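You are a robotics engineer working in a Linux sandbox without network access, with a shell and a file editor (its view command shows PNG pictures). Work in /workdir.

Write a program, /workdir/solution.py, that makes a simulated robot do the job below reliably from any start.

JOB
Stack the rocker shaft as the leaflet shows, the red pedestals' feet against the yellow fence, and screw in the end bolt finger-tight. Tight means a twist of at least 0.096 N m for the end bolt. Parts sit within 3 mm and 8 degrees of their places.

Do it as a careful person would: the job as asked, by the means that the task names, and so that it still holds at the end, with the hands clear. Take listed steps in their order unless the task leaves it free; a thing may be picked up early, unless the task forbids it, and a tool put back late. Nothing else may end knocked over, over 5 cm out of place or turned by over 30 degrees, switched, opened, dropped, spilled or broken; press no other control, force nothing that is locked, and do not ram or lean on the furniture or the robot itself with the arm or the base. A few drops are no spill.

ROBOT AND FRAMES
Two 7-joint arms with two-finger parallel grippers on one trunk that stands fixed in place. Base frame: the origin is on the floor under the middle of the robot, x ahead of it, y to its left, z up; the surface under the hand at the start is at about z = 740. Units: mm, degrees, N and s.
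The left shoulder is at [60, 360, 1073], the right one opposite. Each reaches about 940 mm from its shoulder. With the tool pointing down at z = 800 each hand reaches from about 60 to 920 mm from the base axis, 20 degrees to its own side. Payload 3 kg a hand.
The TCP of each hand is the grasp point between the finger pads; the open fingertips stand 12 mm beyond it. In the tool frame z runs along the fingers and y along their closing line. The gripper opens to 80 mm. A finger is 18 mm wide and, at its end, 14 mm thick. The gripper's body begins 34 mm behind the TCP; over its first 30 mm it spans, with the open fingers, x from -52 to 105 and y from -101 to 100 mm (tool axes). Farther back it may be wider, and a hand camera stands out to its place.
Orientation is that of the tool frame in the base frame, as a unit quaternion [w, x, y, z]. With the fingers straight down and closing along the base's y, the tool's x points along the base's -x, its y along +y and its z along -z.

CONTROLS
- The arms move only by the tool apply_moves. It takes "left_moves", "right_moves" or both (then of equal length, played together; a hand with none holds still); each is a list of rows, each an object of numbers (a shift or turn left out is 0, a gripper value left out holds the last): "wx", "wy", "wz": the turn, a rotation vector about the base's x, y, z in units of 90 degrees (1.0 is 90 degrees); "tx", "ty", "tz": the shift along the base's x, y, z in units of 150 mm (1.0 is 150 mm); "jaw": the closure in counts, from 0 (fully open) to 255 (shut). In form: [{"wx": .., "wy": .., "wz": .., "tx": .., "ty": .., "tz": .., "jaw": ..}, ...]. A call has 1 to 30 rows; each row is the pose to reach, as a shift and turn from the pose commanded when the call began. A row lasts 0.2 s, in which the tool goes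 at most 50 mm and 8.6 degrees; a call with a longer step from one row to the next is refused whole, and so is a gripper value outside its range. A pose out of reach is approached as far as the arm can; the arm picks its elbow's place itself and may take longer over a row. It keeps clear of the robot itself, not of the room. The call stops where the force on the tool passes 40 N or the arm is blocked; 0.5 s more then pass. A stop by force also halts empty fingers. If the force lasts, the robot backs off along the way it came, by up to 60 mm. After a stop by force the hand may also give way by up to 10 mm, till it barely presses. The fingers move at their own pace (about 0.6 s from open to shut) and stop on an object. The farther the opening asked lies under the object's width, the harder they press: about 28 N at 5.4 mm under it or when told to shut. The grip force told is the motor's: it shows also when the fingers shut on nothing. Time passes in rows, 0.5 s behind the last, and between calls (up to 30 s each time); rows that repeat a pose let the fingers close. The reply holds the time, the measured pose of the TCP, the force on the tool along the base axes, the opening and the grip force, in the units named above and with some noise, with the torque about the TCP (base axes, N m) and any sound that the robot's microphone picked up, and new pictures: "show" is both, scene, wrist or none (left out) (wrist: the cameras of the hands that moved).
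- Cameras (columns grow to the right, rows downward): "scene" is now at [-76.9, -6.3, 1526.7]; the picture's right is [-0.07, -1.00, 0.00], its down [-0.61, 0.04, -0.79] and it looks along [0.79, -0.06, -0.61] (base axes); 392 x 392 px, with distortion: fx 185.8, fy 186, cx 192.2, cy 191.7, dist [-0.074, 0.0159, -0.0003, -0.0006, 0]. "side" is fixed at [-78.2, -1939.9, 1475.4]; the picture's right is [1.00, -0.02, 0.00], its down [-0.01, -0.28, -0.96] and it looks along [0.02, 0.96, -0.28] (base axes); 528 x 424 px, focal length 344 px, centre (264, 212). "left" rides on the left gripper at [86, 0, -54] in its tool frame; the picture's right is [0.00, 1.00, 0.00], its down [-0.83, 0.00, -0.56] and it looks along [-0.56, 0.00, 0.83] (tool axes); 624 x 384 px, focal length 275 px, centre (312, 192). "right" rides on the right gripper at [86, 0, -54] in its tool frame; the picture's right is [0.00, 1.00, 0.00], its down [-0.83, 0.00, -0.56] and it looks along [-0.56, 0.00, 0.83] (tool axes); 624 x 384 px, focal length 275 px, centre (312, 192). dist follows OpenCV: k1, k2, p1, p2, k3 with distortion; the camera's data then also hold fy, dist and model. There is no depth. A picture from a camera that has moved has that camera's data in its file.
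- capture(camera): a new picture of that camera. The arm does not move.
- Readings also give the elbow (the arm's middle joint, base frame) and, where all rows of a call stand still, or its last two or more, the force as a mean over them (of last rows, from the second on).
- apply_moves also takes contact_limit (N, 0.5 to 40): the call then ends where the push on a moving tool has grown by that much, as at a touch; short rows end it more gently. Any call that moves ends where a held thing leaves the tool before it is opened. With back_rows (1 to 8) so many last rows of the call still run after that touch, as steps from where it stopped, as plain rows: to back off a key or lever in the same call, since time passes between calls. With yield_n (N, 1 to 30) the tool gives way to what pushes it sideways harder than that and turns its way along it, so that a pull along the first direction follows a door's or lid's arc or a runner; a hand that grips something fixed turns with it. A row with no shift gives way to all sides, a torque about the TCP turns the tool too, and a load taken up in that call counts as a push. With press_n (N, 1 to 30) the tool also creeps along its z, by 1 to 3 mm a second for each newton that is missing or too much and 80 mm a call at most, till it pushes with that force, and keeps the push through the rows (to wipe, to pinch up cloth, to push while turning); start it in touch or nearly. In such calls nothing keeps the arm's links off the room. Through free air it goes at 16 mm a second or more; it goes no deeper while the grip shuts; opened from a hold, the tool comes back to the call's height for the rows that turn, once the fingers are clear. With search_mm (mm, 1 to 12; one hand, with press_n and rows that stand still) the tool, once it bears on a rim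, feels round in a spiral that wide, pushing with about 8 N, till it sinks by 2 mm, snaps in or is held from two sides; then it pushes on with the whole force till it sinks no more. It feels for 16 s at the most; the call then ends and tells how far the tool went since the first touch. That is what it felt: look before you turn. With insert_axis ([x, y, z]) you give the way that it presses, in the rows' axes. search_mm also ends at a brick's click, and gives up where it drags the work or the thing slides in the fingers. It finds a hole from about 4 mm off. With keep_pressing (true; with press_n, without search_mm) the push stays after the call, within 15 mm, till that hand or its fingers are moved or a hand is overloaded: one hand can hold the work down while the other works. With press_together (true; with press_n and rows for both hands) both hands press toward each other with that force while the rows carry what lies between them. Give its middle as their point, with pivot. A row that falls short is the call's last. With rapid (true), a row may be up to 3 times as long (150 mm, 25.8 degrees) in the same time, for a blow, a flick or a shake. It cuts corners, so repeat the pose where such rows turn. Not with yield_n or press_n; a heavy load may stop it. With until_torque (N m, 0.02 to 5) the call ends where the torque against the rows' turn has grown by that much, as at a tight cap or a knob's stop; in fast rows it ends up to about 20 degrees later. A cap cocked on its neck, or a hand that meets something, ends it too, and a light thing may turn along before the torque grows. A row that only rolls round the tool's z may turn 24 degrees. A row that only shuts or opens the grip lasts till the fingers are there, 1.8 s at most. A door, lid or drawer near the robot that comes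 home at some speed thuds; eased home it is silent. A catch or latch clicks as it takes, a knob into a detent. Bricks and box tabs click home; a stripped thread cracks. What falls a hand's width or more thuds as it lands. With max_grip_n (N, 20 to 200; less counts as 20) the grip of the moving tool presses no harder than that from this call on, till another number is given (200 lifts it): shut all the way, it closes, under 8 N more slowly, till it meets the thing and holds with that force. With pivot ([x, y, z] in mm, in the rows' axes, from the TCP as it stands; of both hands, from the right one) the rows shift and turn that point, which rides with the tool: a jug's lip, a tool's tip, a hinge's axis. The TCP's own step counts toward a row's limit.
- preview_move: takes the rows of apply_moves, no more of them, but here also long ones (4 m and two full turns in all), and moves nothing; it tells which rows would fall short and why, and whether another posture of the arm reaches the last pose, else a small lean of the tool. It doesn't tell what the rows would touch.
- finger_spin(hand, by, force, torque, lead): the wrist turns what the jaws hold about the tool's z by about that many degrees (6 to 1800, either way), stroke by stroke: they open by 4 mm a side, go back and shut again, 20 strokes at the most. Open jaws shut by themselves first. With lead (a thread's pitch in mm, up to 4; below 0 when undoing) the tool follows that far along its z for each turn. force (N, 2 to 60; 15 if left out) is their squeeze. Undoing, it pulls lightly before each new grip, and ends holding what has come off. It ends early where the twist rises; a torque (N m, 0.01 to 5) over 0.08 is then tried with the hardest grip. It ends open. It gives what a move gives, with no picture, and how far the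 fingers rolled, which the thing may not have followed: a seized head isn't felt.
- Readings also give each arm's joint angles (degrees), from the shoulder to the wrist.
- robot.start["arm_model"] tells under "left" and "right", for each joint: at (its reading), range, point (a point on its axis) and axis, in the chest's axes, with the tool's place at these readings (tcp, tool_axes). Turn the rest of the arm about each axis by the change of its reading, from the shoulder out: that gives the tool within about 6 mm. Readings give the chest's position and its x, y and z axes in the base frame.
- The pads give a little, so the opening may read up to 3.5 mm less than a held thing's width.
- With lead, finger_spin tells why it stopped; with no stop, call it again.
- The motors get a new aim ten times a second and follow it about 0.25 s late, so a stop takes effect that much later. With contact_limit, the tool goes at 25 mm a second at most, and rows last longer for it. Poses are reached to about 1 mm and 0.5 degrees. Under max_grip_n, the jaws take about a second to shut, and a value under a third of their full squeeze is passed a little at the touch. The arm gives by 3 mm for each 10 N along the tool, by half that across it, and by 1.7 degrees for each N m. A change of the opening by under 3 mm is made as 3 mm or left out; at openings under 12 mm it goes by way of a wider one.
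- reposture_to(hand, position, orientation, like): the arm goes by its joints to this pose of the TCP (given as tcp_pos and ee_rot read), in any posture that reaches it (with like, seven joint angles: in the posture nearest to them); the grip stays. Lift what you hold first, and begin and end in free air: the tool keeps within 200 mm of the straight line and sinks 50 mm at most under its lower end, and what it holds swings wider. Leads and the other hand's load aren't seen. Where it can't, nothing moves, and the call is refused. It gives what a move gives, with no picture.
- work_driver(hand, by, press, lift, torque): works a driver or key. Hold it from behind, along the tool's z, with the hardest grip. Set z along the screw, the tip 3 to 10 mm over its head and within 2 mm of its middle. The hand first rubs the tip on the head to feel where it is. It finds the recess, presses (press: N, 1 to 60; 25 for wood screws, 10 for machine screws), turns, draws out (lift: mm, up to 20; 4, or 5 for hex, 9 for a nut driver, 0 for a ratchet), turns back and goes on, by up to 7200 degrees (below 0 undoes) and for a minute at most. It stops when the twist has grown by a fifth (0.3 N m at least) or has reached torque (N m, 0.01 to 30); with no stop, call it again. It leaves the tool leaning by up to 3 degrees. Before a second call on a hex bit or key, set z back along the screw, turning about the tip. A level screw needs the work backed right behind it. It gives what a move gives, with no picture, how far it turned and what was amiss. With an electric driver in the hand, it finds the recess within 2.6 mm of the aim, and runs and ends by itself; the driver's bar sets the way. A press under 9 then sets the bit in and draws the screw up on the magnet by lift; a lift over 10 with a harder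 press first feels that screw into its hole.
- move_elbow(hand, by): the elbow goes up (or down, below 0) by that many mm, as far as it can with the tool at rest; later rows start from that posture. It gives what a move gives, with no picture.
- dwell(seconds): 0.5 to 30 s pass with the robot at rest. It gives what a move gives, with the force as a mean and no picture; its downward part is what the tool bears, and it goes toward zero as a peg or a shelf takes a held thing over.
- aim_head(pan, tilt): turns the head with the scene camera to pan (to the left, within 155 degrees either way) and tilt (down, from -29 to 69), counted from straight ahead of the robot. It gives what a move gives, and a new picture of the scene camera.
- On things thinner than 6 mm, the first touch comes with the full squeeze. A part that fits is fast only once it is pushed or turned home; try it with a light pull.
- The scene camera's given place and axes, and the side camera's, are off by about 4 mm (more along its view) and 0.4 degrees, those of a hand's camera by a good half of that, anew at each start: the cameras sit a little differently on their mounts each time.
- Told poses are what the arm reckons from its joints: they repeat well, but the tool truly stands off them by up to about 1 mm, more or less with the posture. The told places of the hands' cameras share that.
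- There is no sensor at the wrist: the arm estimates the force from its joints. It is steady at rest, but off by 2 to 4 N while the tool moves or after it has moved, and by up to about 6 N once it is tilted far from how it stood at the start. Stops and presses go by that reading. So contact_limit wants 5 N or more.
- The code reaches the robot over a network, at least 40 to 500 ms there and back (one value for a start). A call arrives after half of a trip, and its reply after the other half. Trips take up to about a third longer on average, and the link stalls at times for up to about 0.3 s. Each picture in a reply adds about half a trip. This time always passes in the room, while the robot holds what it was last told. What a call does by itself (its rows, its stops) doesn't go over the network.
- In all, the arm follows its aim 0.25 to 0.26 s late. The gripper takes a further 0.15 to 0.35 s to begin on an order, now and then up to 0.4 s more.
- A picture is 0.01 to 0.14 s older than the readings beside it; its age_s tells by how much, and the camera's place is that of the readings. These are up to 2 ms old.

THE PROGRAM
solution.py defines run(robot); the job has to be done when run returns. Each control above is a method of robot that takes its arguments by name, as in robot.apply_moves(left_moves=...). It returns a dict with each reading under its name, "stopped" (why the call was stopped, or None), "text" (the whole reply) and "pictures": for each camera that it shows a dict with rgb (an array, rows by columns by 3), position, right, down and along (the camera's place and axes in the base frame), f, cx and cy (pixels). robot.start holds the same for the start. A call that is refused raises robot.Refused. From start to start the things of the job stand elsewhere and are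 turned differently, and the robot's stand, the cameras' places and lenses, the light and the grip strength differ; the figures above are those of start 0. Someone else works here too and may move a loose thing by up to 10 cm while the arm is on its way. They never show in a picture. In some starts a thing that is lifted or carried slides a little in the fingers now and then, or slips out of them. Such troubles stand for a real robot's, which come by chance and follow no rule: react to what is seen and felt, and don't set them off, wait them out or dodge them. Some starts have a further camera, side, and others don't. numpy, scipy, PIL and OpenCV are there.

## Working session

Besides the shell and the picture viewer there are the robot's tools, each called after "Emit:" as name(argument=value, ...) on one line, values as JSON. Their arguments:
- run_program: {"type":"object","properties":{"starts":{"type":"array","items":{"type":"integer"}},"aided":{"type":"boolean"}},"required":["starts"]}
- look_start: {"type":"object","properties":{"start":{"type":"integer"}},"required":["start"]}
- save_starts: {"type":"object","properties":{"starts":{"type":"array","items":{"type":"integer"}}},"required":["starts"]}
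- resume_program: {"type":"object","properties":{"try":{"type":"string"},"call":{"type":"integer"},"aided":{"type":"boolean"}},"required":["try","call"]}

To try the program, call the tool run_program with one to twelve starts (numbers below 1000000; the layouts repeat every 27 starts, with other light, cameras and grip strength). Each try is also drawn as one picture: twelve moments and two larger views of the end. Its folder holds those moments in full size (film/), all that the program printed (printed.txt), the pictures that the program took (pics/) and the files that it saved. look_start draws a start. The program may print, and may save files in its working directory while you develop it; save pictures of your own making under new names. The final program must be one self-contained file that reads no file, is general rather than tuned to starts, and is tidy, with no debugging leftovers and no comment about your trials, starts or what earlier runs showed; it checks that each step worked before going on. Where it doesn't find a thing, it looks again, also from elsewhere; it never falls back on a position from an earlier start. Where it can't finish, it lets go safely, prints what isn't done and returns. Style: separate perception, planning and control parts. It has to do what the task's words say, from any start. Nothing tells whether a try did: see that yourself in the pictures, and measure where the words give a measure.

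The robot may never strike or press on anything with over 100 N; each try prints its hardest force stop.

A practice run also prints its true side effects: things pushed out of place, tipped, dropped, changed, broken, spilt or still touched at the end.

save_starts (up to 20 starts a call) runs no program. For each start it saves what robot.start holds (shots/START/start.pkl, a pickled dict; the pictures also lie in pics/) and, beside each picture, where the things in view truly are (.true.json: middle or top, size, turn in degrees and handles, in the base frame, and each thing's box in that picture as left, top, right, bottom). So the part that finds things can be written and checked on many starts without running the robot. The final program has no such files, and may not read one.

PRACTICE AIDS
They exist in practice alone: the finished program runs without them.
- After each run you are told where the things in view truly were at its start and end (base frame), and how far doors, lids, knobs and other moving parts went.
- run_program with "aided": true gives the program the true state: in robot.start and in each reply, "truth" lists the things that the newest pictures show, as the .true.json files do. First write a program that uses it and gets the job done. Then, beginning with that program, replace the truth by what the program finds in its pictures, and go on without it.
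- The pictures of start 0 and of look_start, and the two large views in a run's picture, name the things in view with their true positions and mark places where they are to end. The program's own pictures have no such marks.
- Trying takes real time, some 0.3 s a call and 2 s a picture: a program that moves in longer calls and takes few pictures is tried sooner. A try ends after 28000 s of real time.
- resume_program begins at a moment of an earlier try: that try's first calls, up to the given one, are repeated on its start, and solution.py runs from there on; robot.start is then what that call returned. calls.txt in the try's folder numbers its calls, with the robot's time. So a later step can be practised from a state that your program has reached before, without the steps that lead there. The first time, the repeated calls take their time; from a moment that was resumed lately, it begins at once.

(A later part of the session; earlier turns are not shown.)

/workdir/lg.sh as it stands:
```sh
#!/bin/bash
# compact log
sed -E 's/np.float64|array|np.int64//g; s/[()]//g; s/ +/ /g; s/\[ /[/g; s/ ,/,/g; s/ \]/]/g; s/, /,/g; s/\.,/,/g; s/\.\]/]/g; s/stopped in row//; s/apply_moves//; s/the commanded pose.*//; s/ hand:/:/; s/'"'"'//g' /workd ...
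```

Emit:
run_program(starts=[75,14,16,17,19,20,22,23], aided=true)

```text
start 75: the program ran to its end; ended at 2075 s after 781 calls; force stops 0; side effects: none; picture: runs/040_start75/film.png
truly, at the start (base frame, mm): exhaust rocker middle [614.0, 132.0, 747.0], turned 87.0 degrees; rocker pedestal middle [702.0, -201.0, 749.0], turned -27.0 degrees; intake rocker middle [530.0, -70.0, 747.0], turned -2.0 degrees; spacer spring middle [855.0, -81.0, 750.0], turned 34.0 degrees; intake rocker middle [680.0, 117.0, 747.0], turned -90.0 degrees; rocker pedestal middle [702.0, -344.0, 749.0], turned -113.0 degrees; exhaust rocker middle [654.0, -7.0, 747.0], turned -82.0 degrees; copper ring middle [521.0, -146.0, 766.0], turned -56.0 degrees; oil feed banjo middle [799.0, -487.0, 745.0], turned 84.0 degrees; copper ring middle [546.0, -189.0, 766.0], turned -65.0 degrees; exhaust rocker middle [774.0, 34.0, 747.0], turned -62.0 degrees; rocker pedestal middle [772.0, -252.0, 749.0], turned -93.0 degrees; intake rocker middle [740.0, 125.0, 747.0], turned -113.0 degrees; spacer spring middle [841.0, -298.0, 750.0], turned 84.0 degrees; intake rocker middle [795.0, -102.0, 747.0], turned 78.0 degrees; rocker pedestal middle [813.0, -350.0, 749.0], turned -71.0 degrees
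truly, at the end (base frame, mm): exhaust rocker middle [709.0, -105.0, 781.0], turned -88.0 degrees; rocker pedestal middle [718.0, -100.0, 995.0], turned -89.0 degrees; intake rocker middle [708.0, -105.0, 847.0], turned -87.0 degrees; spacer spring middle [711.0, -100.0, 830.0], turned 35.0 degrees; intake rocker middle [709.0, -105.0, 813.0], turned -89.0 degrees; rocker pedestal middle [718.0, -100.0, 863.0], turned -89.0 degrees; exhaust rocker middle [708.0, -105.0, 913.0], turned -89.0 degrees; oil feed banjo middle [703.0, -100.0, 896.0], turned -90.0 degrees; copper ring middle [710.0, -100.0, 903.0], turned 7.0 degrees; exhaust rocker middle [708.0, -105.0, 879.0], turned -87.0 degrees; rocker pedestal middle [718.0, -100.0, 797.0], turned -90.0 degrees; intake rocker middle [708.0, -105.0, 979.0], turned -89.0 degrees; spacer spring middle [710.0, -100.0, 962.0], turned 125.0 degrees; intake rocker middle [708.0, -105.0, 945.0], turned -88.0 degrees; rocker pedestal middle [718.0, -100.0, 929.0], turned -90.0 degrees; exhaust rocker middle [709.0, -105.0, 1011.0], turned -89.0 degrees
Done: the shaft is stacked and its end bolt is tight.

start 14: the program ran to its end; ended at 1516 s after 599 calls; force stops 0; side effects: none; picture: runs/040_start14/film.png
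truly, at the start (base frame, mm): exhaust rocker middle [566.0, 335.0, 747.0], turned 142.0 degrees; rocker pedestal middle [672.0, -57.0, 749.0], turned -95.0 degrees; intake rocker middle [480.0, 62.0, 747.0], turned 113.0 degrees; intake rocker middle [678.0, 338.0, 747.0], turned -122.0 degrees; rocker pedestal middle [721.0, -181.0, 749.0], turned 176.0 degrees; exhaust rocker middle [636.0, 194.0, 747.0], turned -80.0 degrees; copper ring middle [602.0, -18.0, 766.0], turned -89.0 degrees; oil feed banjo middle [475.0, -44.0, 745.0], turned -169.0 degrees; copper ring middle [599.0, -68.0, 766.0], turned -98.0 degrees; exhaust rocker middle [793.0, 65.0, 747.0], turned -89.0 degrees; rocker pedestal middle [743.0, -73.0, 749.0], turned -64.0 degrees; intake rocker middle [603.0, 122.0, 747.0], turned 177.0 degrees; spacer spring middle [653.0, -297.0, 750.0], turned -24.0 degrees; intake rocker middle [810.0, 195.0, 747.0], turned 179.0 degrees; rocker pedestal middle [787.0, -188.0, 749.0], turned -110.0 degrees; exhaust rocker middle [773.0, 338.0, 747.0], turned -108.0 degrees
truly, at the end (base frame, mm): exhaust rocker middle [709.0, 45.0, 913.0], turned -90.0 degrees; rocker pedestal middle [718.0, 49.0, 797.0], turned -91.0 degrees; intake rocker middle [709.0, 45.0, 813.0], turned -90.0 degrees; spacer spring middle [710.0, 50.0, 830.0], turned -8.0 degrees; intake rocker middle [708.0, 45.0, 945.0], turned -90.0 degrees; rocker pedestal middle [718.0, 50.0, 929.0], turned -90.0 degrees; exhaust rocker middle [709.0, 45.0, 781.0], turned -88.0 degrees; oil feed banjo middle [703.0, 50.0, 896.0], turned -91.0 degrees; copper ring middle [710.0, 50.0, 903.0], turned -35.0 degrees; exhaust rocker middle [708.0, 45.0, 879.0], turned -90.0 degrees; rocker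 pedestal middle [718.0, 49.0, 995.0], turned -91.0 degrees; intake rocker middle [708.0, 45.0, 979.0], turned -93.0 degrees; spacer spring middle [710.0, 50.0, 962.0], turned 33.0 degrees; intake rocker middle [708.0, 45.0, 847.0], turned -90.0 degrees; rocker pedestal middle [718.0, 50.0, 863.0], turned -91.0 degrees; exhaust rocker middle [708.0, 45.0, 1011.0], turned -92.0 degrees
Done: the shaft is stacked and its end bolt is tight.

start 16: the program ran to its end; ended at 1906 s after 777 calls; force stops 0; side effects: none; picture: runs/040_start16/film.png
truly, at the start (base frame, mm): exhaust rocker middle [402.0, 125.0, 747.0], turned 41.0 degrees; rocker pedestal middle [635.0, -117.0, 749.0], turned -14.0 degrees; intake rocker middle [560.0, -22.0, 747.0], turned 164.0 degrees; spacer spring middle [571.0, -414.0, 750.0], turned 46.0 degrees; intake rocker middle [556.0, 255.0, 747.0], turned -73.0 degrees; rocker pedestal middle [555.0, -120.0, 749.0], turned 11.0 degrees; exhaust rocker middle [541.0, 90.0, 747.0], turned -116.0 degrees; copper ring middle [462.0, -80.0, 766.0], turned -109.0 degrees; oil feed banjo middle [417.0, -294.0, 745.0], turned -131.0 degrees; copper ring middle [443.0, -126.0, 766.0], turned -118.0 degrees; exhaust rocker middle [682.0, 106.0, 747.0], turned -40.0 degrees; rocker pedestal middle [712.0, -129.0, 749.0], turned -68.0 degrees; intake rocker middle [627.0, 191.0, 747.0], turned -82.0 degrees; spacer spring middle [791.0, -263.0, 750.0], turned 123.0 degrees; intake rocker middle [748.0, -7.0, 747.0], turned 130.0 degrees; rocker pedestal middle [710.0, -282.0, 749.0], turned 78.0 degrees
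truly, at the end (base frame, mm): exhaust rocker middle [658.0, -5.0, 879.0], turned -89.0 degrees; rocker pedestal middle [668.0, -1.0, 995.0], turned -93.0 degrees; intake rocker middle [658.0, -5.0, 979.0], turned -90.0 degrees; intake rocker middle [658.0, -5.0, 945.0], turned -89.0 degrees; exhaust rocker middle [658.0, -5.0, 781.0], turned -90.0 degrees; exhaust rocker middle [658.0, -5.0, 913.0], turned -88.0 degrees; rocker pedestal middle [668.0, 0.0, 863.0], turned -90.0 degrees; intake rocker middle [658.0, -5.0, 813.0], turned -88.0 degrees; intake rocker middle [658.0, -5.0, 847.0], turned -89.0 degrees; rocker pedestal middle [668.0, -1.0, 929.0], turned -92.0 degrees; exhaust rocker middle [658.0, -5.0, 1011.0], turned -90.0 degrees; thrust washer middle [660.0, 0.0, 1020.0], turned -137.0 degrees; end bolt middle [660.0, 0.0, 1024.0], turned 91.0 degrees
Done: the shaft is stacked and its end bolt is tight.

start 17: the program ran to its end; ended at 1515 s after 616 calls; force stops 0; side effects: none; picture: runs/040_start17/film.png
truly, at the start (base frame, mm): exhaust rocker middle [543.0, 131.0, 747.0], turned 61.0 degrees; rocker pedestal middle [703.0, -158.0, 749.0], turned -127.0 degrees; intake rocker middle [578.0, -12.0, 747.0], turned -137.0 degrees; spacer spring middle [838.0, -208.0, 750.0], turned 111.0 degrees; intake rocker middle [656.0, 181.0, 747.0], turned -91.0 degrees; rocker pedestal middle [706.0, -255.0, 749.0], turned 116.0 degrees; exhaust rocker middle [671.0, 84.0, 747.0], turned -88.0 degrees; copper ring middle [591.0, -216.0, 766.0], turned -72.0 degrees; oil feed banjo middle [517.0, -262.0, 745.0], turned -49.0 degrees; copper ring middle [604.0, -264.0, 766.0], turned -81.0 degrees; exhaust rocker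 middle [775.0, 78.0, 747.0], turned -98.0 degrees; rocker pedestal middle [778.0, -201.0, 749.0], turned -168.0 degrees; intake rocker middle [745.0, 166.0, 747.0], turned -79.0 degrees; spacer spring middle [582.0, -96.0, 750.0], turned -83.0 degrees; intake rocker middle [787.0, -20.0, 747.0], turned -115.0 degrees; rocker pedestal middle [815.0, -326.0, 749.0], turned -100.0 degrees
truly, at the end (base frame, mm): exhaust rocker middle [709.0, -55.0, 781.0], turned -89.0 degrees; rocker pedestal middle [718.0, -50.0, 995.0], turned -91.0 degrees; intake rocker middle [709.0, -55.0, 813.0], turned -89.0 degrees; intake rocker middle [708.0, -55.0, 847.0], turned -88.0 degrees; rocker pedestal middle [718.0, -50.0, 797.0], turned -91.0 degrees; exhaust rocker middle [708.0, -55.0, 879.0], turned -89.0 degrees; exhaust rocker middle [708.0, -55.0, 913.0], turned -88.0 degrees; rocker pedestal middle [718.0, -50.0, 863.0], turned -91.0 degrees; intake rocker middle [708.0, -55.0, 945.0], turned -89.0 degrees; intake rocker middle [708.0, -55.0, 979.0], turned -91.0 degrees; rocker pedestal middle [718.0, -50.0, 929.0], turned -92.0 degrees; exhaust rocker middle [708.0, -55.0, 1011.0], turned -91.0 degrees; end bolt middle [710.0, -50.0, 1024.0], turned 89.0 degrees; peg board middle [610.0, -289.0, 754.0], turned -76.0 degrees
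Done: the shaft is stacked and its end bolt is tight.

start 19: the program ran to its end; ended at 1676 s after 654 calls; force stops 0; side effects: none; picture: runs/040_start19/film.png
truly, at the start (base frame, mm): exhaust rocker middle [519.0, 228.0, 747.0], turned -25.0 degrees; rocker pedestal middle [533.0, -15.0, 749.0], turned -125.0 degrees; intake rocker middle [389.0, 72.0, 747.0], turned 48.0 degrees; spacer spring middle [682.0, -367.0, 750.0], turned 4.0 degrees; intake rocker middle [541.0, 125.0, 747.0], turned -67.0 degrees; rocker pedestal middle [584.0, -244.0, 749.0], turned -159.0 degrees; exhaust rocker middle [619.0, 107.0, 747.0], turned -107.0 degrees; copper ring middle [515.0, -87.0, 766.0], turned -90.0 degrees; oil feed banjo middle [756.0, -46.0, 745.0], turned -159.0 degrees; copper ring middle [512.0, -137.0, 766.0], turned -99.0 degrees; exhaust rocker middle [696.0, 90.0, 747.0], turned -61.0 degrees; rocker pedestal middle [660.0, -143.0, 749.0], turned 143.0 degrees; intake rocker middle [668.0, 267.0, 747.0], turned 62.0 degrees; spacer spring middle [747.0, -265.0, 750.0], turned -145.0 degrees; intake rocker middle [790.0, 33.0, 747.0], turned 179.0 degrees; rocker pedestal middle [739.0, -166.0, 749.0], turned 99.0 degrees
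truly, at the end (base frame, mm): exhaust rocker middle [659.0, -5.0, 781.0], turned -88.0 degrees; rocker pedestal middle [668.0, 0.0, 797.0], turned -90.0 degrees; intake rocker middle [658.0, -5.0, 847.0], turned -88.0 degrees; intake rocker middle [658.0, -5.0, 813.0], turned -88.0 degrees; rocker pedestal middle [668.0, 0.0, 929.0], turned -90.0 degrees; exhaust rocker middle [658.0, -5.0, 879.0], turned -88.0 degrees; exhaust rocker middle [658.0, -5.0, 913.0], turned -89.0 degrees; rocker pedestal middle [668.0, 0.0, 863.0], turned -91.0 degrees; intake rocker middle [658.0, -5.0, 979.0], turned -90.0 degrees; intake rocker middle [658.0, -5.0, 945.0], turned -87.0 degrees; rocker pedestal middle [668.0, 0.0, 995.0], turned -90.0 degrees; exhaust rocker middle [658.0, -5.0, 1011.0], turned -90.0 degrees
Done: the shaft is stacked and its end bolt is tight.

start 20: the program ran to its end; ended at 2457 s after 810 calls; force stops 0; side effects: none; picture: runs/040_start20/film.png
truly, at the start (base frame, mm): exhaust rocker middle [511.0, 227.0, 747.0], turned 89.0 degrees; rocker pedestal middle [630.0, -135.0, 749.0], turned -9.0 degrees; intake rocker middle [554.0, -8.0, 747.0], turned -85.0 degrees; spacer spring middle [731.0, -142.0, 750.0], turned 107.0 degrees; intake rocker middle [572.0, 170.0, 747.0], turned -87.0 degrees; rocker pedestal middle [650.0, -238.0, 749.0], turned -76.0 degrees; exhaust rocker middle [621.0, 125.0, 747.0], turned -89.0 degrees; copper ring middle [549.0, -120.0, 766.0], turned -80.0 degrees; copper ring middle [555.0, -169.0, 766.0], turned -89.0 degrees; exhaust rocker middle [678.0, 102.0, 747.0], turned -112.0 degrees; rocker pedestal middle [762.0, -80.0, 749.0], turned 95.0 degrees; intake rocker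 middle [660.0, 234.0, 747.0], turned -104.0 degrees; spacer spring middle [780.0, -210.0, 750.0], turned 85.0 degrees; intake rocker middle [764.0, 6.0, 747.0], turned -117.0 degrees; rocker pedestal middle [725.0, -204.0, 749.0], turned -102.0 degrees; exhaust rocker middle [756.0, 246.0, 747.0], turned -97.0 degrees
truly, at the end (base frame, mm): exhaust rocker middle [658.0, -5.0, 879.0], turned -88.0 degrees; rocker pedestal middle [668.0, 0.0, 797.0], turned -91.0 degrees; intake rocker middle [658.0, -5.0, 945.0], turned -87.0 degrees; spacer spring middle [659.0, 0.0, 830.0], turned 169.0 degrees; intake rocker middle [562.0, 91.0, 749.0], turned 0.0 degrees; rocker pedestal middle [668.0, 0.0, 863.0], turned -90.0 degrees; exhaust rocker middle [659.0, -5.0, 781.0], turned -88.0 degrees; oil feed banjo middle [653.0, 0.0, 896.0], turned -87.0 degrees; copper ring middle [660.0, 0.0, 903.0], turned -31.0 degrees; exhaust rocker middle [659.0, -5.0, 913.0], turned -90.0 degrees; rocker pedestal middle [762.0, -80.0, 749.0], turned 95.0 degrees; intake rocker middle [658.0, -5.0, 847.0], turned -88.0 degrees; intake rocker middle [658.0, -5.0, 813.0], turned -89.0 degrees; rocker pedestal middle [668.0, 0.0, 929.0], turned -90.0 degrees; exhaust rocker middle [756.0, 246.0, 747.0], turned -97.0 degrees; thrust washer middle [560.0, -219.0, 766.0], turned -79.0 degrees
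Stopped because the silver rocker doesn't get to its place. Not done: fit the silver rocker, fit the red pedestal, fit the black rocker, fit the black washer, fit the end bolt.

start 22: the program ran to its end; ended at 1756 s after 702 calls; force stops 0; side effects: none; picture: runs/040_start22/film.png
truly, at the start (base frame, mm): exhaust rocker middle [508.0, 251.0, 747.0], turned 120.0 degrees; rocker pedestal middle [662.0, -17.0, 749.0], turned -100.0 degrees; intake rocker middle [563.0, 125.0, 747.0], turned 143.0 degrees; spacer spring middle [768.0, -205.0, 750.0], turned -153.0 degrees; intake rocker middle [580.0, 369.0, 747.0], turned 72.0 degrees; rocker pedestal middle [583.0, 7.0, 749.0], turned -93.0 degrees; exhaust rocker middle [608.0, 214.0, 747.0], turned -116.0 degrees; copper ring middle [490.0, 48.0, 766.0], turned -78.0 degrees; oil feed banjo middle [565.0, -265.0, 745.0], turned -55.0 degrees; copper ring middle [497.0, -1.0, 766.0], turned -87.0 degrees; exhaust rocker middle [686.0, 236.0, 747.0], turned -62.0 degrees; rocker pedestal middle [734.0, 20.0, 749.0], turned -111.0 degrees; intake rocker middle [656.0, 351.0, 747.0], turned -14.0 degrees; spacer spring middle [789.0, 8.0, 750.0], turned -176.0 degrees; intake rocker middle [768.0, 148.0, 747.0], turned -117.0 degrees; rocker pedestal middle [705.0, -134.0, 749.0], turned -84.0 degrees
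truly, at the end (base frame, mm): exhaust rocker middle [658.0, 95.0, 879.0], turned -89.0 degrees; rocker pedestal middle [668.0, 100.0, 995.0], turned -90.0 degrees; intake rocker middle [658.0, 95.0, 979.0], turned -90.0 degrees; spacer spring middle [661.0, 100.0, 962.0], turned -101.0 degrees; intake rocker middle [658.0, 95.0, 847.0], turned -88.0 degrees; rocker pedestal middle [669.0, 100.0, 929.0], turned -89.0 degrees; exhaust rocker middle [658.0, 95.0, 913.0], turned -88.0 degrees; oil feed banjo middle [653.0, 100.0, 896.0], turned -91.0 degrees; copper ring middle [660.0, 100.0, 903.0], turned -34.0 degrees; exhaust rocker middle [658.0, 95.0, 1011.0], turned -90.0 degrees; rocker pedestal middle [668.0, 100.0, 797.0], turned -89.0 degrees; intake rocker middle [658.0, 95.0, 945.0], turned -88.0 degrees; spacer spring middle [660.0, 100.0, 830.0], turned -168.0 degrees; intake rocker middle [658.0, 95.0, 813.0], turned -88.0 degrees; rocker pedestal middle [668.0, 100.0, 863.0], turned -88.0 degrees; exhaust rocker middle [659.0, 95.0, 781.0], turned -89.0 degrees
Done: the shaft is stacked and its end bolt is tight.

start 23: the program ran to its end; ended at 2243 s after 810 calls; force stops 0; side effects: none; picture: runs/040_start23/film.png
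truly, at the start (base frame, mm): exhaust rocker middle [516.0, 150.0, 747.0], turned 163.0 degrees; rocker pedestal middle [565.0, -44.0, 749.0], turned 72.0 degrees; intake rocker middle [503.0, 47.0, 747.0], turned 128.0 degrees; spacer spring middle [769.0, -457.0, 750.0], turned 177.0 degrees; intake rocker middle [608.0, 182.0, 747.0], turned -110.0 degrees; rocker pedestal middle [636.0, -138.0, 749.0], turned -106.0 degrees; exhaust rocker middle [592.0, 90.0, 747.0], turned -101.0 degrees; copper ring middle [477.0, -82.0, 766.0], turned -86.0 degrees; oil feed banjo middle [725.0, -352.0, 745.0], turned 177.0 degrees; copper ring middle [477.0, -132.0, 766.0], turned -95.0 degrees; exhaust rocker middle [694.0, 76.0, 747.0], turned 123.0 degrees; rocker pedestal middle [778.0, -238.0, 749.0], turned -7.0 degrees; intake rocker middle [685.0, 157.0, 747.0], turned -149.0 degrees; spacer spring middle [786.0, -168.0, 750.0], turned 178.0 degrees; intake rocker middle [774.0, 23.0, 747.0], turned 107.0 degrees; rocker pedestal middle [622.0, -235.0, 749.0], turned -3.0 degrees
truly, at the end (base frame, mm): exhaust rocker middle [658.0, -55.0, 879.0], turned -88.0 degrees; rocker pedestal middle [668.0, -50.0, 797.0], turned -90.0 degrees; intake rocker middle [658.0, -55.0, 813.0], turned -88.0 degrees; intake rocker middle [658.0, -55.0, 847.0], turned -88.0 degrees; rocker pedestal middle [668.0, -51.0, 929.0], turned -92.0 degrees; exhaust rocker middle [501.0, 131.0, 749.0], turned -179.0 degrees; oil feed banjo middle [653.0, -50.0, 896.0], turned -92.0 degrees; copper ring middle [660.0, -50.0, 903.0], turned -35.0 degrees; exhaust rocker middle [658.0, -55.0, 781.0], turned -89.0 degrees; rocker pedestal middle [778.0, -238.0, 749.0], turned -7.0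 degrees; intake rocker middle [658.0, -55.0, 913.0], turned -88.0 degrees; spacer spring middle [660.0, -50.0, 830.0], turned -146.0 degrees; intake rocker middle [658.0, -55.0, 945.0], turned -88.0 degrees; rocker pedestal middle [668.0, -50.0, 863.0], turned -91.0 degrees; exhaust rocker middle [797.0, 130.0, 747.0], turned -83.0 degrees; thrust washer middle [477.0, -182.0, 766.0], turned -84.0 degrees
Stopped because the silver rocker doesn't get to its place. Not done: fit the silver rocker, fit the red pedestal, fit the black rocker, fit the black washer, fit the end bolt.
```

```bash
cd /workdir; ./lg.sh 040_start20 | grep -E "PRINT|ACTION|SURVEY|stop|MISS|hand#|thud|sound" | awk -F'[][ ]' '$2>=500' | cut -c1-250 | head -90
```

```text
[513 1380] SURVEY#94 True 8 [660.3 0. 740] 0.2 {left: [660.4,-0,1022.1],right: [660.2,0.1,1022.1]} [silver rocker,[556,84.5,754],90,end bolt,[601,-364,740],0.0]
[513 1380] ACTION 12 silver rocker stack,left,silver rocker,[499.9,-120.7,753.5,-175.5,0,0],room 30,open 80,None 0s
[525 1420] hand#97 s0.24 silver rocker [0.1,-0,0],0.2,-1.0 w 67.8 true tilt 34
[540 1448] ACTION 13 blue spring stack,right,blue spring,[780,-209,755,30,0,0],room 30,open 34,None 0s
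[554 1488] hand#103 s0.26 blue spring [0.3,0,-0.3],0.9,-1.1 w 20.5 true tilt 34
[569 1514] ACTION 14 silver rocker carry,left,silver rocker,[561.5,93.7,759.2,-93,24.2,0],room 30,open 80,[510,165,740],0.0 0s
[576 1531] PRINT Trouble: the silver rocker isnt where it was.
[593 1579] SURVEY#107 True 6 [660.3 0. 740] 0.2 {left: [660.4,-0,1022.1],right: [660.2,0.1,1022.1]} [silver rocker,[600.5,-367.5,754],180,end bolt,[580.8,107.9,754.2],102]
[593 1579] ACTION 14 silver rocker carry,right,silver rocker,[600.4,-373.3,755.9,28.5,26,0],room 30,open 80,[454.9,-169.9,756],90 0s
[599 1623] PRINT Trouble: the silver rocker isnt where it was.
[613 1668] SURVEY#109 True 6 [660.3 0. 740] 0.2 {left: [660.4,-0,1022.1],right: [660.2,0.1,1022.1]} [silver rocker,[598,-245,768],90,end bolt,[601,-363.5,740],0.0]
[613 1668] ACTION 14 silver rocker carry,right,silver rocker,[588.7,-239.7,773.2,-1.5,24.2,0],room 30,open 80,[450,-165,740],0.0 0s
[621 1712] PRINT Trouble: the silver rocker isnt where it was.
[639 1764] SURVEY#111 True 6 [660.3 0. 740] 0.2 {left: [660.4,-0,1022.1],right: [660.2,0.1,1022.1]} [silver rocker,[533.5,-232,768],90,end bolt,[601,-363.5,740],0.0]
[639 1764] ACTION 14 silver rocker carry,right,silver rocker,[542.4,-238,773.2,174,24.2,0],room 30,open 80,[450,-165,740],0.0 0s
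[646 1809] PRINT Trouble: the silver rocker isnt where it was.
[663 1853] SURVEY#113 True 6 [660.3 0. 740] 0.2 {left: [660.4,-0,1022.1],right: [660.2,0.1,1022.1]} [silver rocker,[570.7,-127.8,770],90,end bolt,[601,-363.5,740],0.0]
[663 1853] ACTION 14 silver rocker carry,left,silver rocker,[577.7,-122,776.2,-174,5.3,0],room 30,open 80,[503,165,756],90 1s
[669 1888] PRINT Trouble: the silver rocker isnt where it was.
[686 1936] SURVEY#115 False 5 [660.3 0. 740] 0.2 {left: [660.4,-0,1022.1],right: [660.2,0.1,1022.1]} [end bolt,[601,-363.5,740],0.0]
[701 2001] SURVEY#116 True 6 [660.3 0. 740] 0.2 {left: [660.4,-0,1022.1],right: [660.2,0.1,1022.1]} [silver rocker,[589.5,-181,770],90,end bolt,[601.5,-363.5,740],0.0]
[701 2001] ACTION 14 silver rocker carry,right,silver rocker,[580.6,-187,775.7,6,24.2,0],room 30,open 80,[450,-165,740],0.0 1s
[708 2052] PRINT Trouble: the silver rocker isnt where it was.
[725 2105] SURVEY#118 True 6 [660.3 0. 740] 0.2 {left: [660.4,-0,1022.1],right: [660.2,0.1,1022.1]} [silver rocker,[539.5,-91.5,770],90,end bolt,[601,-363.5,740],0.0]
[725 2105] ACTION 14 silver rocker carry,right,silver rocker,[546,-100.1,775.7,99,24.2,0],room 30,open 80,[450,-165,740],0.0 0s
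[732 2152] PRINT Trouble: the silver rocker isnt where it was.
[752 2203] SURVEY#120 False 5 [660.3 0. 740] 0.2 {left: [660.4,-0,1022.1],right: [660.2,0.1,1022.1]} [end bolt,[601,-363.5,740],0.0]
[767 2269] SURVEY#121 False 5 [660.3 0. 740] 0.2 {left: [660.4,-0,1022.1],right: [660.2,0.1,1022.1]} [end bolt,[601,-364,740],0.0]
[767 2269] ACTION 14 silver rocker None 0s
[767 2269] PRINT Trouble: there is no way to get at the silver rocker.
[787 2349] SURVEY#122 False 5 [660.3 0. 740] 0.2 {left: [660.4,-0,1022.1],right: [660.2,0.1,1022.1]} [end bolt,[601,-363.5,740],0.0]
[802 2414] SURVEY#123 False 5 [660.3 0. 740] 0.2 {left: [660.4,-0,1022.1],right: [660.2,0.1,1022.1]} [end bolt,[601,-364,740],0.0]
[802 2414] ACTION 14 silver rocker None 0s
[802 2414] PRINT Trouble: there is no way to get at the silver rocker.
[810 2456] PRINT Stopped because the silver rocker doesnt get to its place. Not done: fit the silver rocker,fit the red pedestal,fit the black rocker,fit the black washer,fit the end bolt.
```

```bash
cd /workdir; ./lg.sh 040_start23 | grep -E "PRINT|ACTION|SURVEY|MISS|hand#|thud|sound" | awk -F'[][ ]' '$2>=380' | cut -c1-230 | head -90
```

```text
[382 946] hand#66 s0.49 copper ring [0,0.1,0.1],-0.1,0.8 w 21.8 true tilt 34
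[397 973] ACTION 10 black rocker carry,left,black rocker,[582.3,51.8,753.5,-54,0,0],room 30,open 80,[510,135,740],0.0 1s
[401 988] PRINT Trouble: the black rocker needs another approach.
[403 997] ACTION 10 black rocker carry,left,black rocker,[578.6,56.2,755.9,-47.6,26,0],room 30,open 80,[510,128,756],90 1s
[421 1043] ACTION 10 black rocker carry,right,black rocker,[498.2,128.5,759.2,91.6,24.2,0],room 30,open 80,[435,-330,740],0.0 0s
[429 1065] PRINT Trouble: the black rocker isnt where it was.
[446 1113] SURVEY#75 True 10 [659.9 -50.2 740] -0.1 {left: [660,-50.3,1021.4],right: [659.8,-50,1021.6]} [end bolt,[444.6,-188.8,768.2],102]
[446 1113] ACTION 10 black rocker stack,left,black rocker,[687.3,152,753.5,-238.5,0,0],room 30,open 80,None 0s
[458 1170] hand#78 s0.34 black rocker [0,0,0],-0.2,-1.1 w 68.1 true tilt 0
[473 1198] ACTION 11 red pedestal carry,right,red pedestal,[635.3,-139,755.4,73.5,10,0],room 7,open 56,[405,-315,740],0.0 2s
[496 1253] ACTION 11 red pedestal stack,right,red pedestal,[422.2,-315.2,758,180.8,0,0],room 30,open 51,None 1s
[504 1273] hand#87 s0.59 red pedestal [-0.3,-0,-1.4],0.1,-2.3 w 37.4 true tilt 36
[519 1299] ACTION 12 silver rocker stack,left,silver rocker,[504.9,245.9,753.5,1.5,0,0],room 30,open 80,None 0s
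[533 1338] hand#92 s0.34 silver rocker [0.3,0,0.1],-0.2,-2.5 w 68.1 true tilt 34
[548 1364] ACTION 13 blue spring stack,right,blue spring,[768.5,-456,755,120,0,0],room 30,open 34,None 0s
[561 1394] hand#98 s0.17 blue spring [-0.3,0,0],-0.4,1.1 w 20.4 true tilt 34
[576 1419] ACTION 14 silver rocker carry,right,silver rocker,[509,-288,753.5,118.5,0,0],room 30,open 38,[555,-315,740],0.0 1s
[581 1428] PRINT Trouble: the silver rocker isnt where it was.
[598 1470] SURVEY#102 True 6 [659.9 -50.2 740] -0.1 {left: [660,-50.3,1021.4],right: [659.8,-50,1021.6]} [silver rocker,[445,-190,768],90,end bolt,[511,-283,740],0.0]
[598 1470] ACTION 14 silver rocker carry,right,silver rocker,[454.5,-195.1,773.2,180,24.2,0],room 30,open 80,[435,-330,740],0.0 1s
[605 1511] PRINT Trouble: the silver rocker isnt where it was.
[625 1556] SURVEY#104 True 6 [659.9 -50.2 740] -0.1 {left: [660,-50.3,1021.4],right: [659.8,-50,1021.6]} [silver rocker,[495,-229.5,770],90,end bolt,[511,-282.5,740],0.0]
[625 1556] ACTION 14 silver rocker carry,right,end bolt,[511,-282.5,766,120,0,0],room 30,open 32,[555,-315,740],0.0 816s
[648 1633] ACTION 14 silver rocker None 751s
[648 1633] PRINT Trouble: there is no way to get at the silver rocker.
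[671 1708] SURVEY#108 True 6 [659.9 -50.2 740] -0.1 {left: [660,-50.3,1021.4],right: [659.8,-50,1021.6]} [silver rocker,[554.5,-320,754],180,end bolt,[914,529.9,741.2],44]
[671 1708] ACTION 14 silver rocker carry,right,silver rocker,[556.6,-324.6,754,201,5.3,0],room 30,open 80,[555,-315,754],180 2s
[678 1753] PRINT Trouble: the silver rocker isnt where it was.
[698 1800] SURVEY#110 True 6 [659.9 -50.2 740] -0.1 {left: [660,-50.3,1021.4],right: [659.8,-50,1021.6]} [silver rocker,[512.8,-227.3,768],90,end bolt,[555.5,-314.5,740],0.0]
[698 1800] ACTION 14 silver rocker carry,left,silver rocker,[503.7,-221.5,773.2,-4.5,24.2,0],room 30,open 80,[510,165,740],0.0 1s
[704 1843] PRINT Trouble: the silver rocker isnt where it was.
[721 1891] SURVEY#112 True 6 [659.9 -50.2 740] -0.1 {left: [660,-50.3,1021.4],right: [659.8,-50,1021.6]} [silver rocker,[492.5,-198,768],90,end bolt,[555.5,-314,740],0.0]
[721 1891] ACTION 14 silver rocker carry,right,silver rocker,[502.1,-202.8,773.2,181.5,24.2,0],room 30,open 80,[465,-330,740],0.0 1s
[727 1931] PRINT Trouble: the silver rocker isnt where it was.
[741 1970] SURVEY#114 True 6 [659.9 -50.2 740] -0.1 {left: [660,-50.3,1021.4],right: [659.8,-50,1021.6]} [silver rocker,[491.5,-80,768],90,end bolt,[555,-314.5,740],0.0]
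[741 1970] ACTION 14 silver rocker carry,left,silver rocker,[501.1,-84.8,773.2,-178.5,24.2,0],room 12,open 80,[510,165,740],0.0 1s
[747 2011] PRINT Trouble: the silver rocker isnt where it was.
[764 2054] SURVEY#116 True 6 [659.9 -50.2 740] -0.1 {left: [660,-50.3,1021.4],right: [659.8,-50,1021.6]} [silver rocker,[477,-56.5,770],90,end bolt,[555,-314.5,740],0.0]
[764 2054] ACTION 14 silver rocker carry,right,silver rocker,[481.5,-66.2,775.7,87,24.2,0],room 30,open 80,[465,-330,740],0.0 1s
[770 2095] PRINT Trouble: the silver rocker isnt where it was.
[787 2140] SURVEY#118 False 5 [659.9 -50.2 740] -0.1 {left: [660,-50.3,1021.4],right: [659.8,-50,1021.6]} [end bolt,[555,-315,740],0.0]
[802 2202] SURVEY#119 False 5 [659.9 -50.2 740] -0.1 {left: [660,-50.3,1021.4],right: [659.8,-50,1021.6]} [end bolt,[555,-314,740],0.0]
[802 2202] ACTION 14 silver rocker None 0s
[802 2202] PRINT Trouble: there is no way to get at the silver rocker.
[810 2243] PRINT Stopped because the silver rocker doesnt get to its place. Not done: fit the silver rocker,fit the red pedestal,fit the black rocker,fit the black washer,fit the end bolt.
```

```bash
cd /workdir; ./lg.sh 040_start20 | awk -F'[][ ]' '$2>=425 && $2<=514' | cut -c1-250 | head -70; ./lg.sh 040_start20 | awk -F'[][ ]' '$2>=569 && $2<=577' | cut -c1-250
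```

```text
[426 1172] hand#77 s0.41 black rocker [0.1,0.1,0.1],0.3,-1.0 w 67.8 true tilt 34
[436 1193] shaft#78 black rocker s0.47 [1,0.1,-2.2],2.5 true [-0.4,0.1,-0.1],2.0,0
[436 1193] shaft#79 brass banjo s0.36 [0.3,0.2,-2.6],-4.4 true [0.1,-0.5,-0.1],-4.0,0
[436 1193] shaft#80 black rocker s0.47 [1,0.1,-2.2],2.5 true [-0.4,0.1,-0.1],2.0,0
[437 1196] shaft#81 brass banjo s0.44 [-0.7,-0,2.2],-3.6 true [0.1,-0.5,-0.1],-4.0,0
[443 1208] shaft#82 brass banjo s0.41 [-0.6,0.7,2],2.5 true [0.1,0.4,-0.1],3.0,0
[443 1208] shaft#83 black rocker s0.48 [1.1,0.8,-2.2],4.9 true [-0.5,0.2,-0.1],4.0,0
[444 1210] shaft#84 black rocker s0.47 [0.5,0.6,-2],4.8 true [-0.5,0.2,-0.1],4.0,0
[448 1219] shaft#85 black rocker s0.49 [0.2,0.7,-1.4],1.0 true [0.7,0.1,-0.1],1.0,0
[453 1227] ACTION 11 red pedestal stack,right,red pedestal,[752.1,-80.9,758,4.5,0,0],room 10,open 51,None 1s
[460 1246] table#86 red pedestal 1 s0.87 [771.3,-79.7,740],-175,0.0 moved [1.3 -0.2 0] err [0.8,-0.5,0],-0.3,0
[460 1246] PRINT Trouble: the red pedestal needs another approach.
[462 1255] ACTION 11 red pedestal stack,right,red pedestal,[734.1,-205.7,758,168,0,0],room 30,open 51,None 0s
[464 1260] table#87 red pedestal 1 s0.87 [717.1,-202.4,740],-12,0.0 moved [0.6 -0.4 0] err [0.4,-0.1,0],-0.2,0
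[465 1263] table#88 red pedestal 2 s0.87 [717.2,-202.2,740],-12,0.0 moved [0.1 0.2 0] err [0.5,0,0],-0.1,0
[470 1276] hand#89 s0.58 red pedestal [-0.3,-0.1,-0.2],0.1,-0.1 w 37.2 true tilt 34
[480 1296] shaft#90 red pedestal s0.62 [-0.5,0,-0.3],-1.1 true [-0.7,-0.1,-1.1],0.0,1
[480 1296] shaft#91 black rocker s0.40 [-1.1,0.6,1],1.5 true [0.7,0.1,-0.1],1.0,0
[485 1304] ACTION 12 silver rocker carry,right,silver rocker,[560,-7.6,753.5,6,0,0],room 16,open 80,[450,-165,740],0.0 2s
[487 1314] table#92 silver rocker 1 s0.60 [556.3,-3.2,740],5,0.0 moved [0.8 -0.2 0] err [0.5,-0.4,0],0.4,0
[488 1318] table#93 silver rocker 2 s0.59 [555.8,-3.1,740],5,0.0 moved [-0.4 0.1 -0] err [0.1,-0.3,-0],-0.0,0
[493 1328] stop  None [460. -160.6 843.6] [-0.1 -0.9 -0.2] 17.8  9 right: the held thing left the tool; 
[493 1328] [heard: thud]
[493 1328] PRINT Trouble: it slipped out of the fingers.
[513 1380] SURVEY#94 True 8 [660.3 0. 740] 0.2 {left: [660.4,-0,1022.1],right: [660.2,0.1,1022.1]} [silver rocker,[556,84.5,754],90,end bolt,[601,-364,740],0.0]
[513 1380] ACTION 12 silver rocker stack,left,silver rocker,[499.9,-120.7,753.5,-175.5,0,0],room 30,open 80,None 0s
[569 1514] ACTION 14 silver rocker carry,left,silver rocker,[561.5,93.7,759.2,-93,24.2,0],room 30,open 80,[510,165,740],0.0 0s
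[576 1531] table#106 silver rocker 1 s0.00 None moved None err None
[576 1531] PRINT Trouble: the silver rocker isnt where it was.
```

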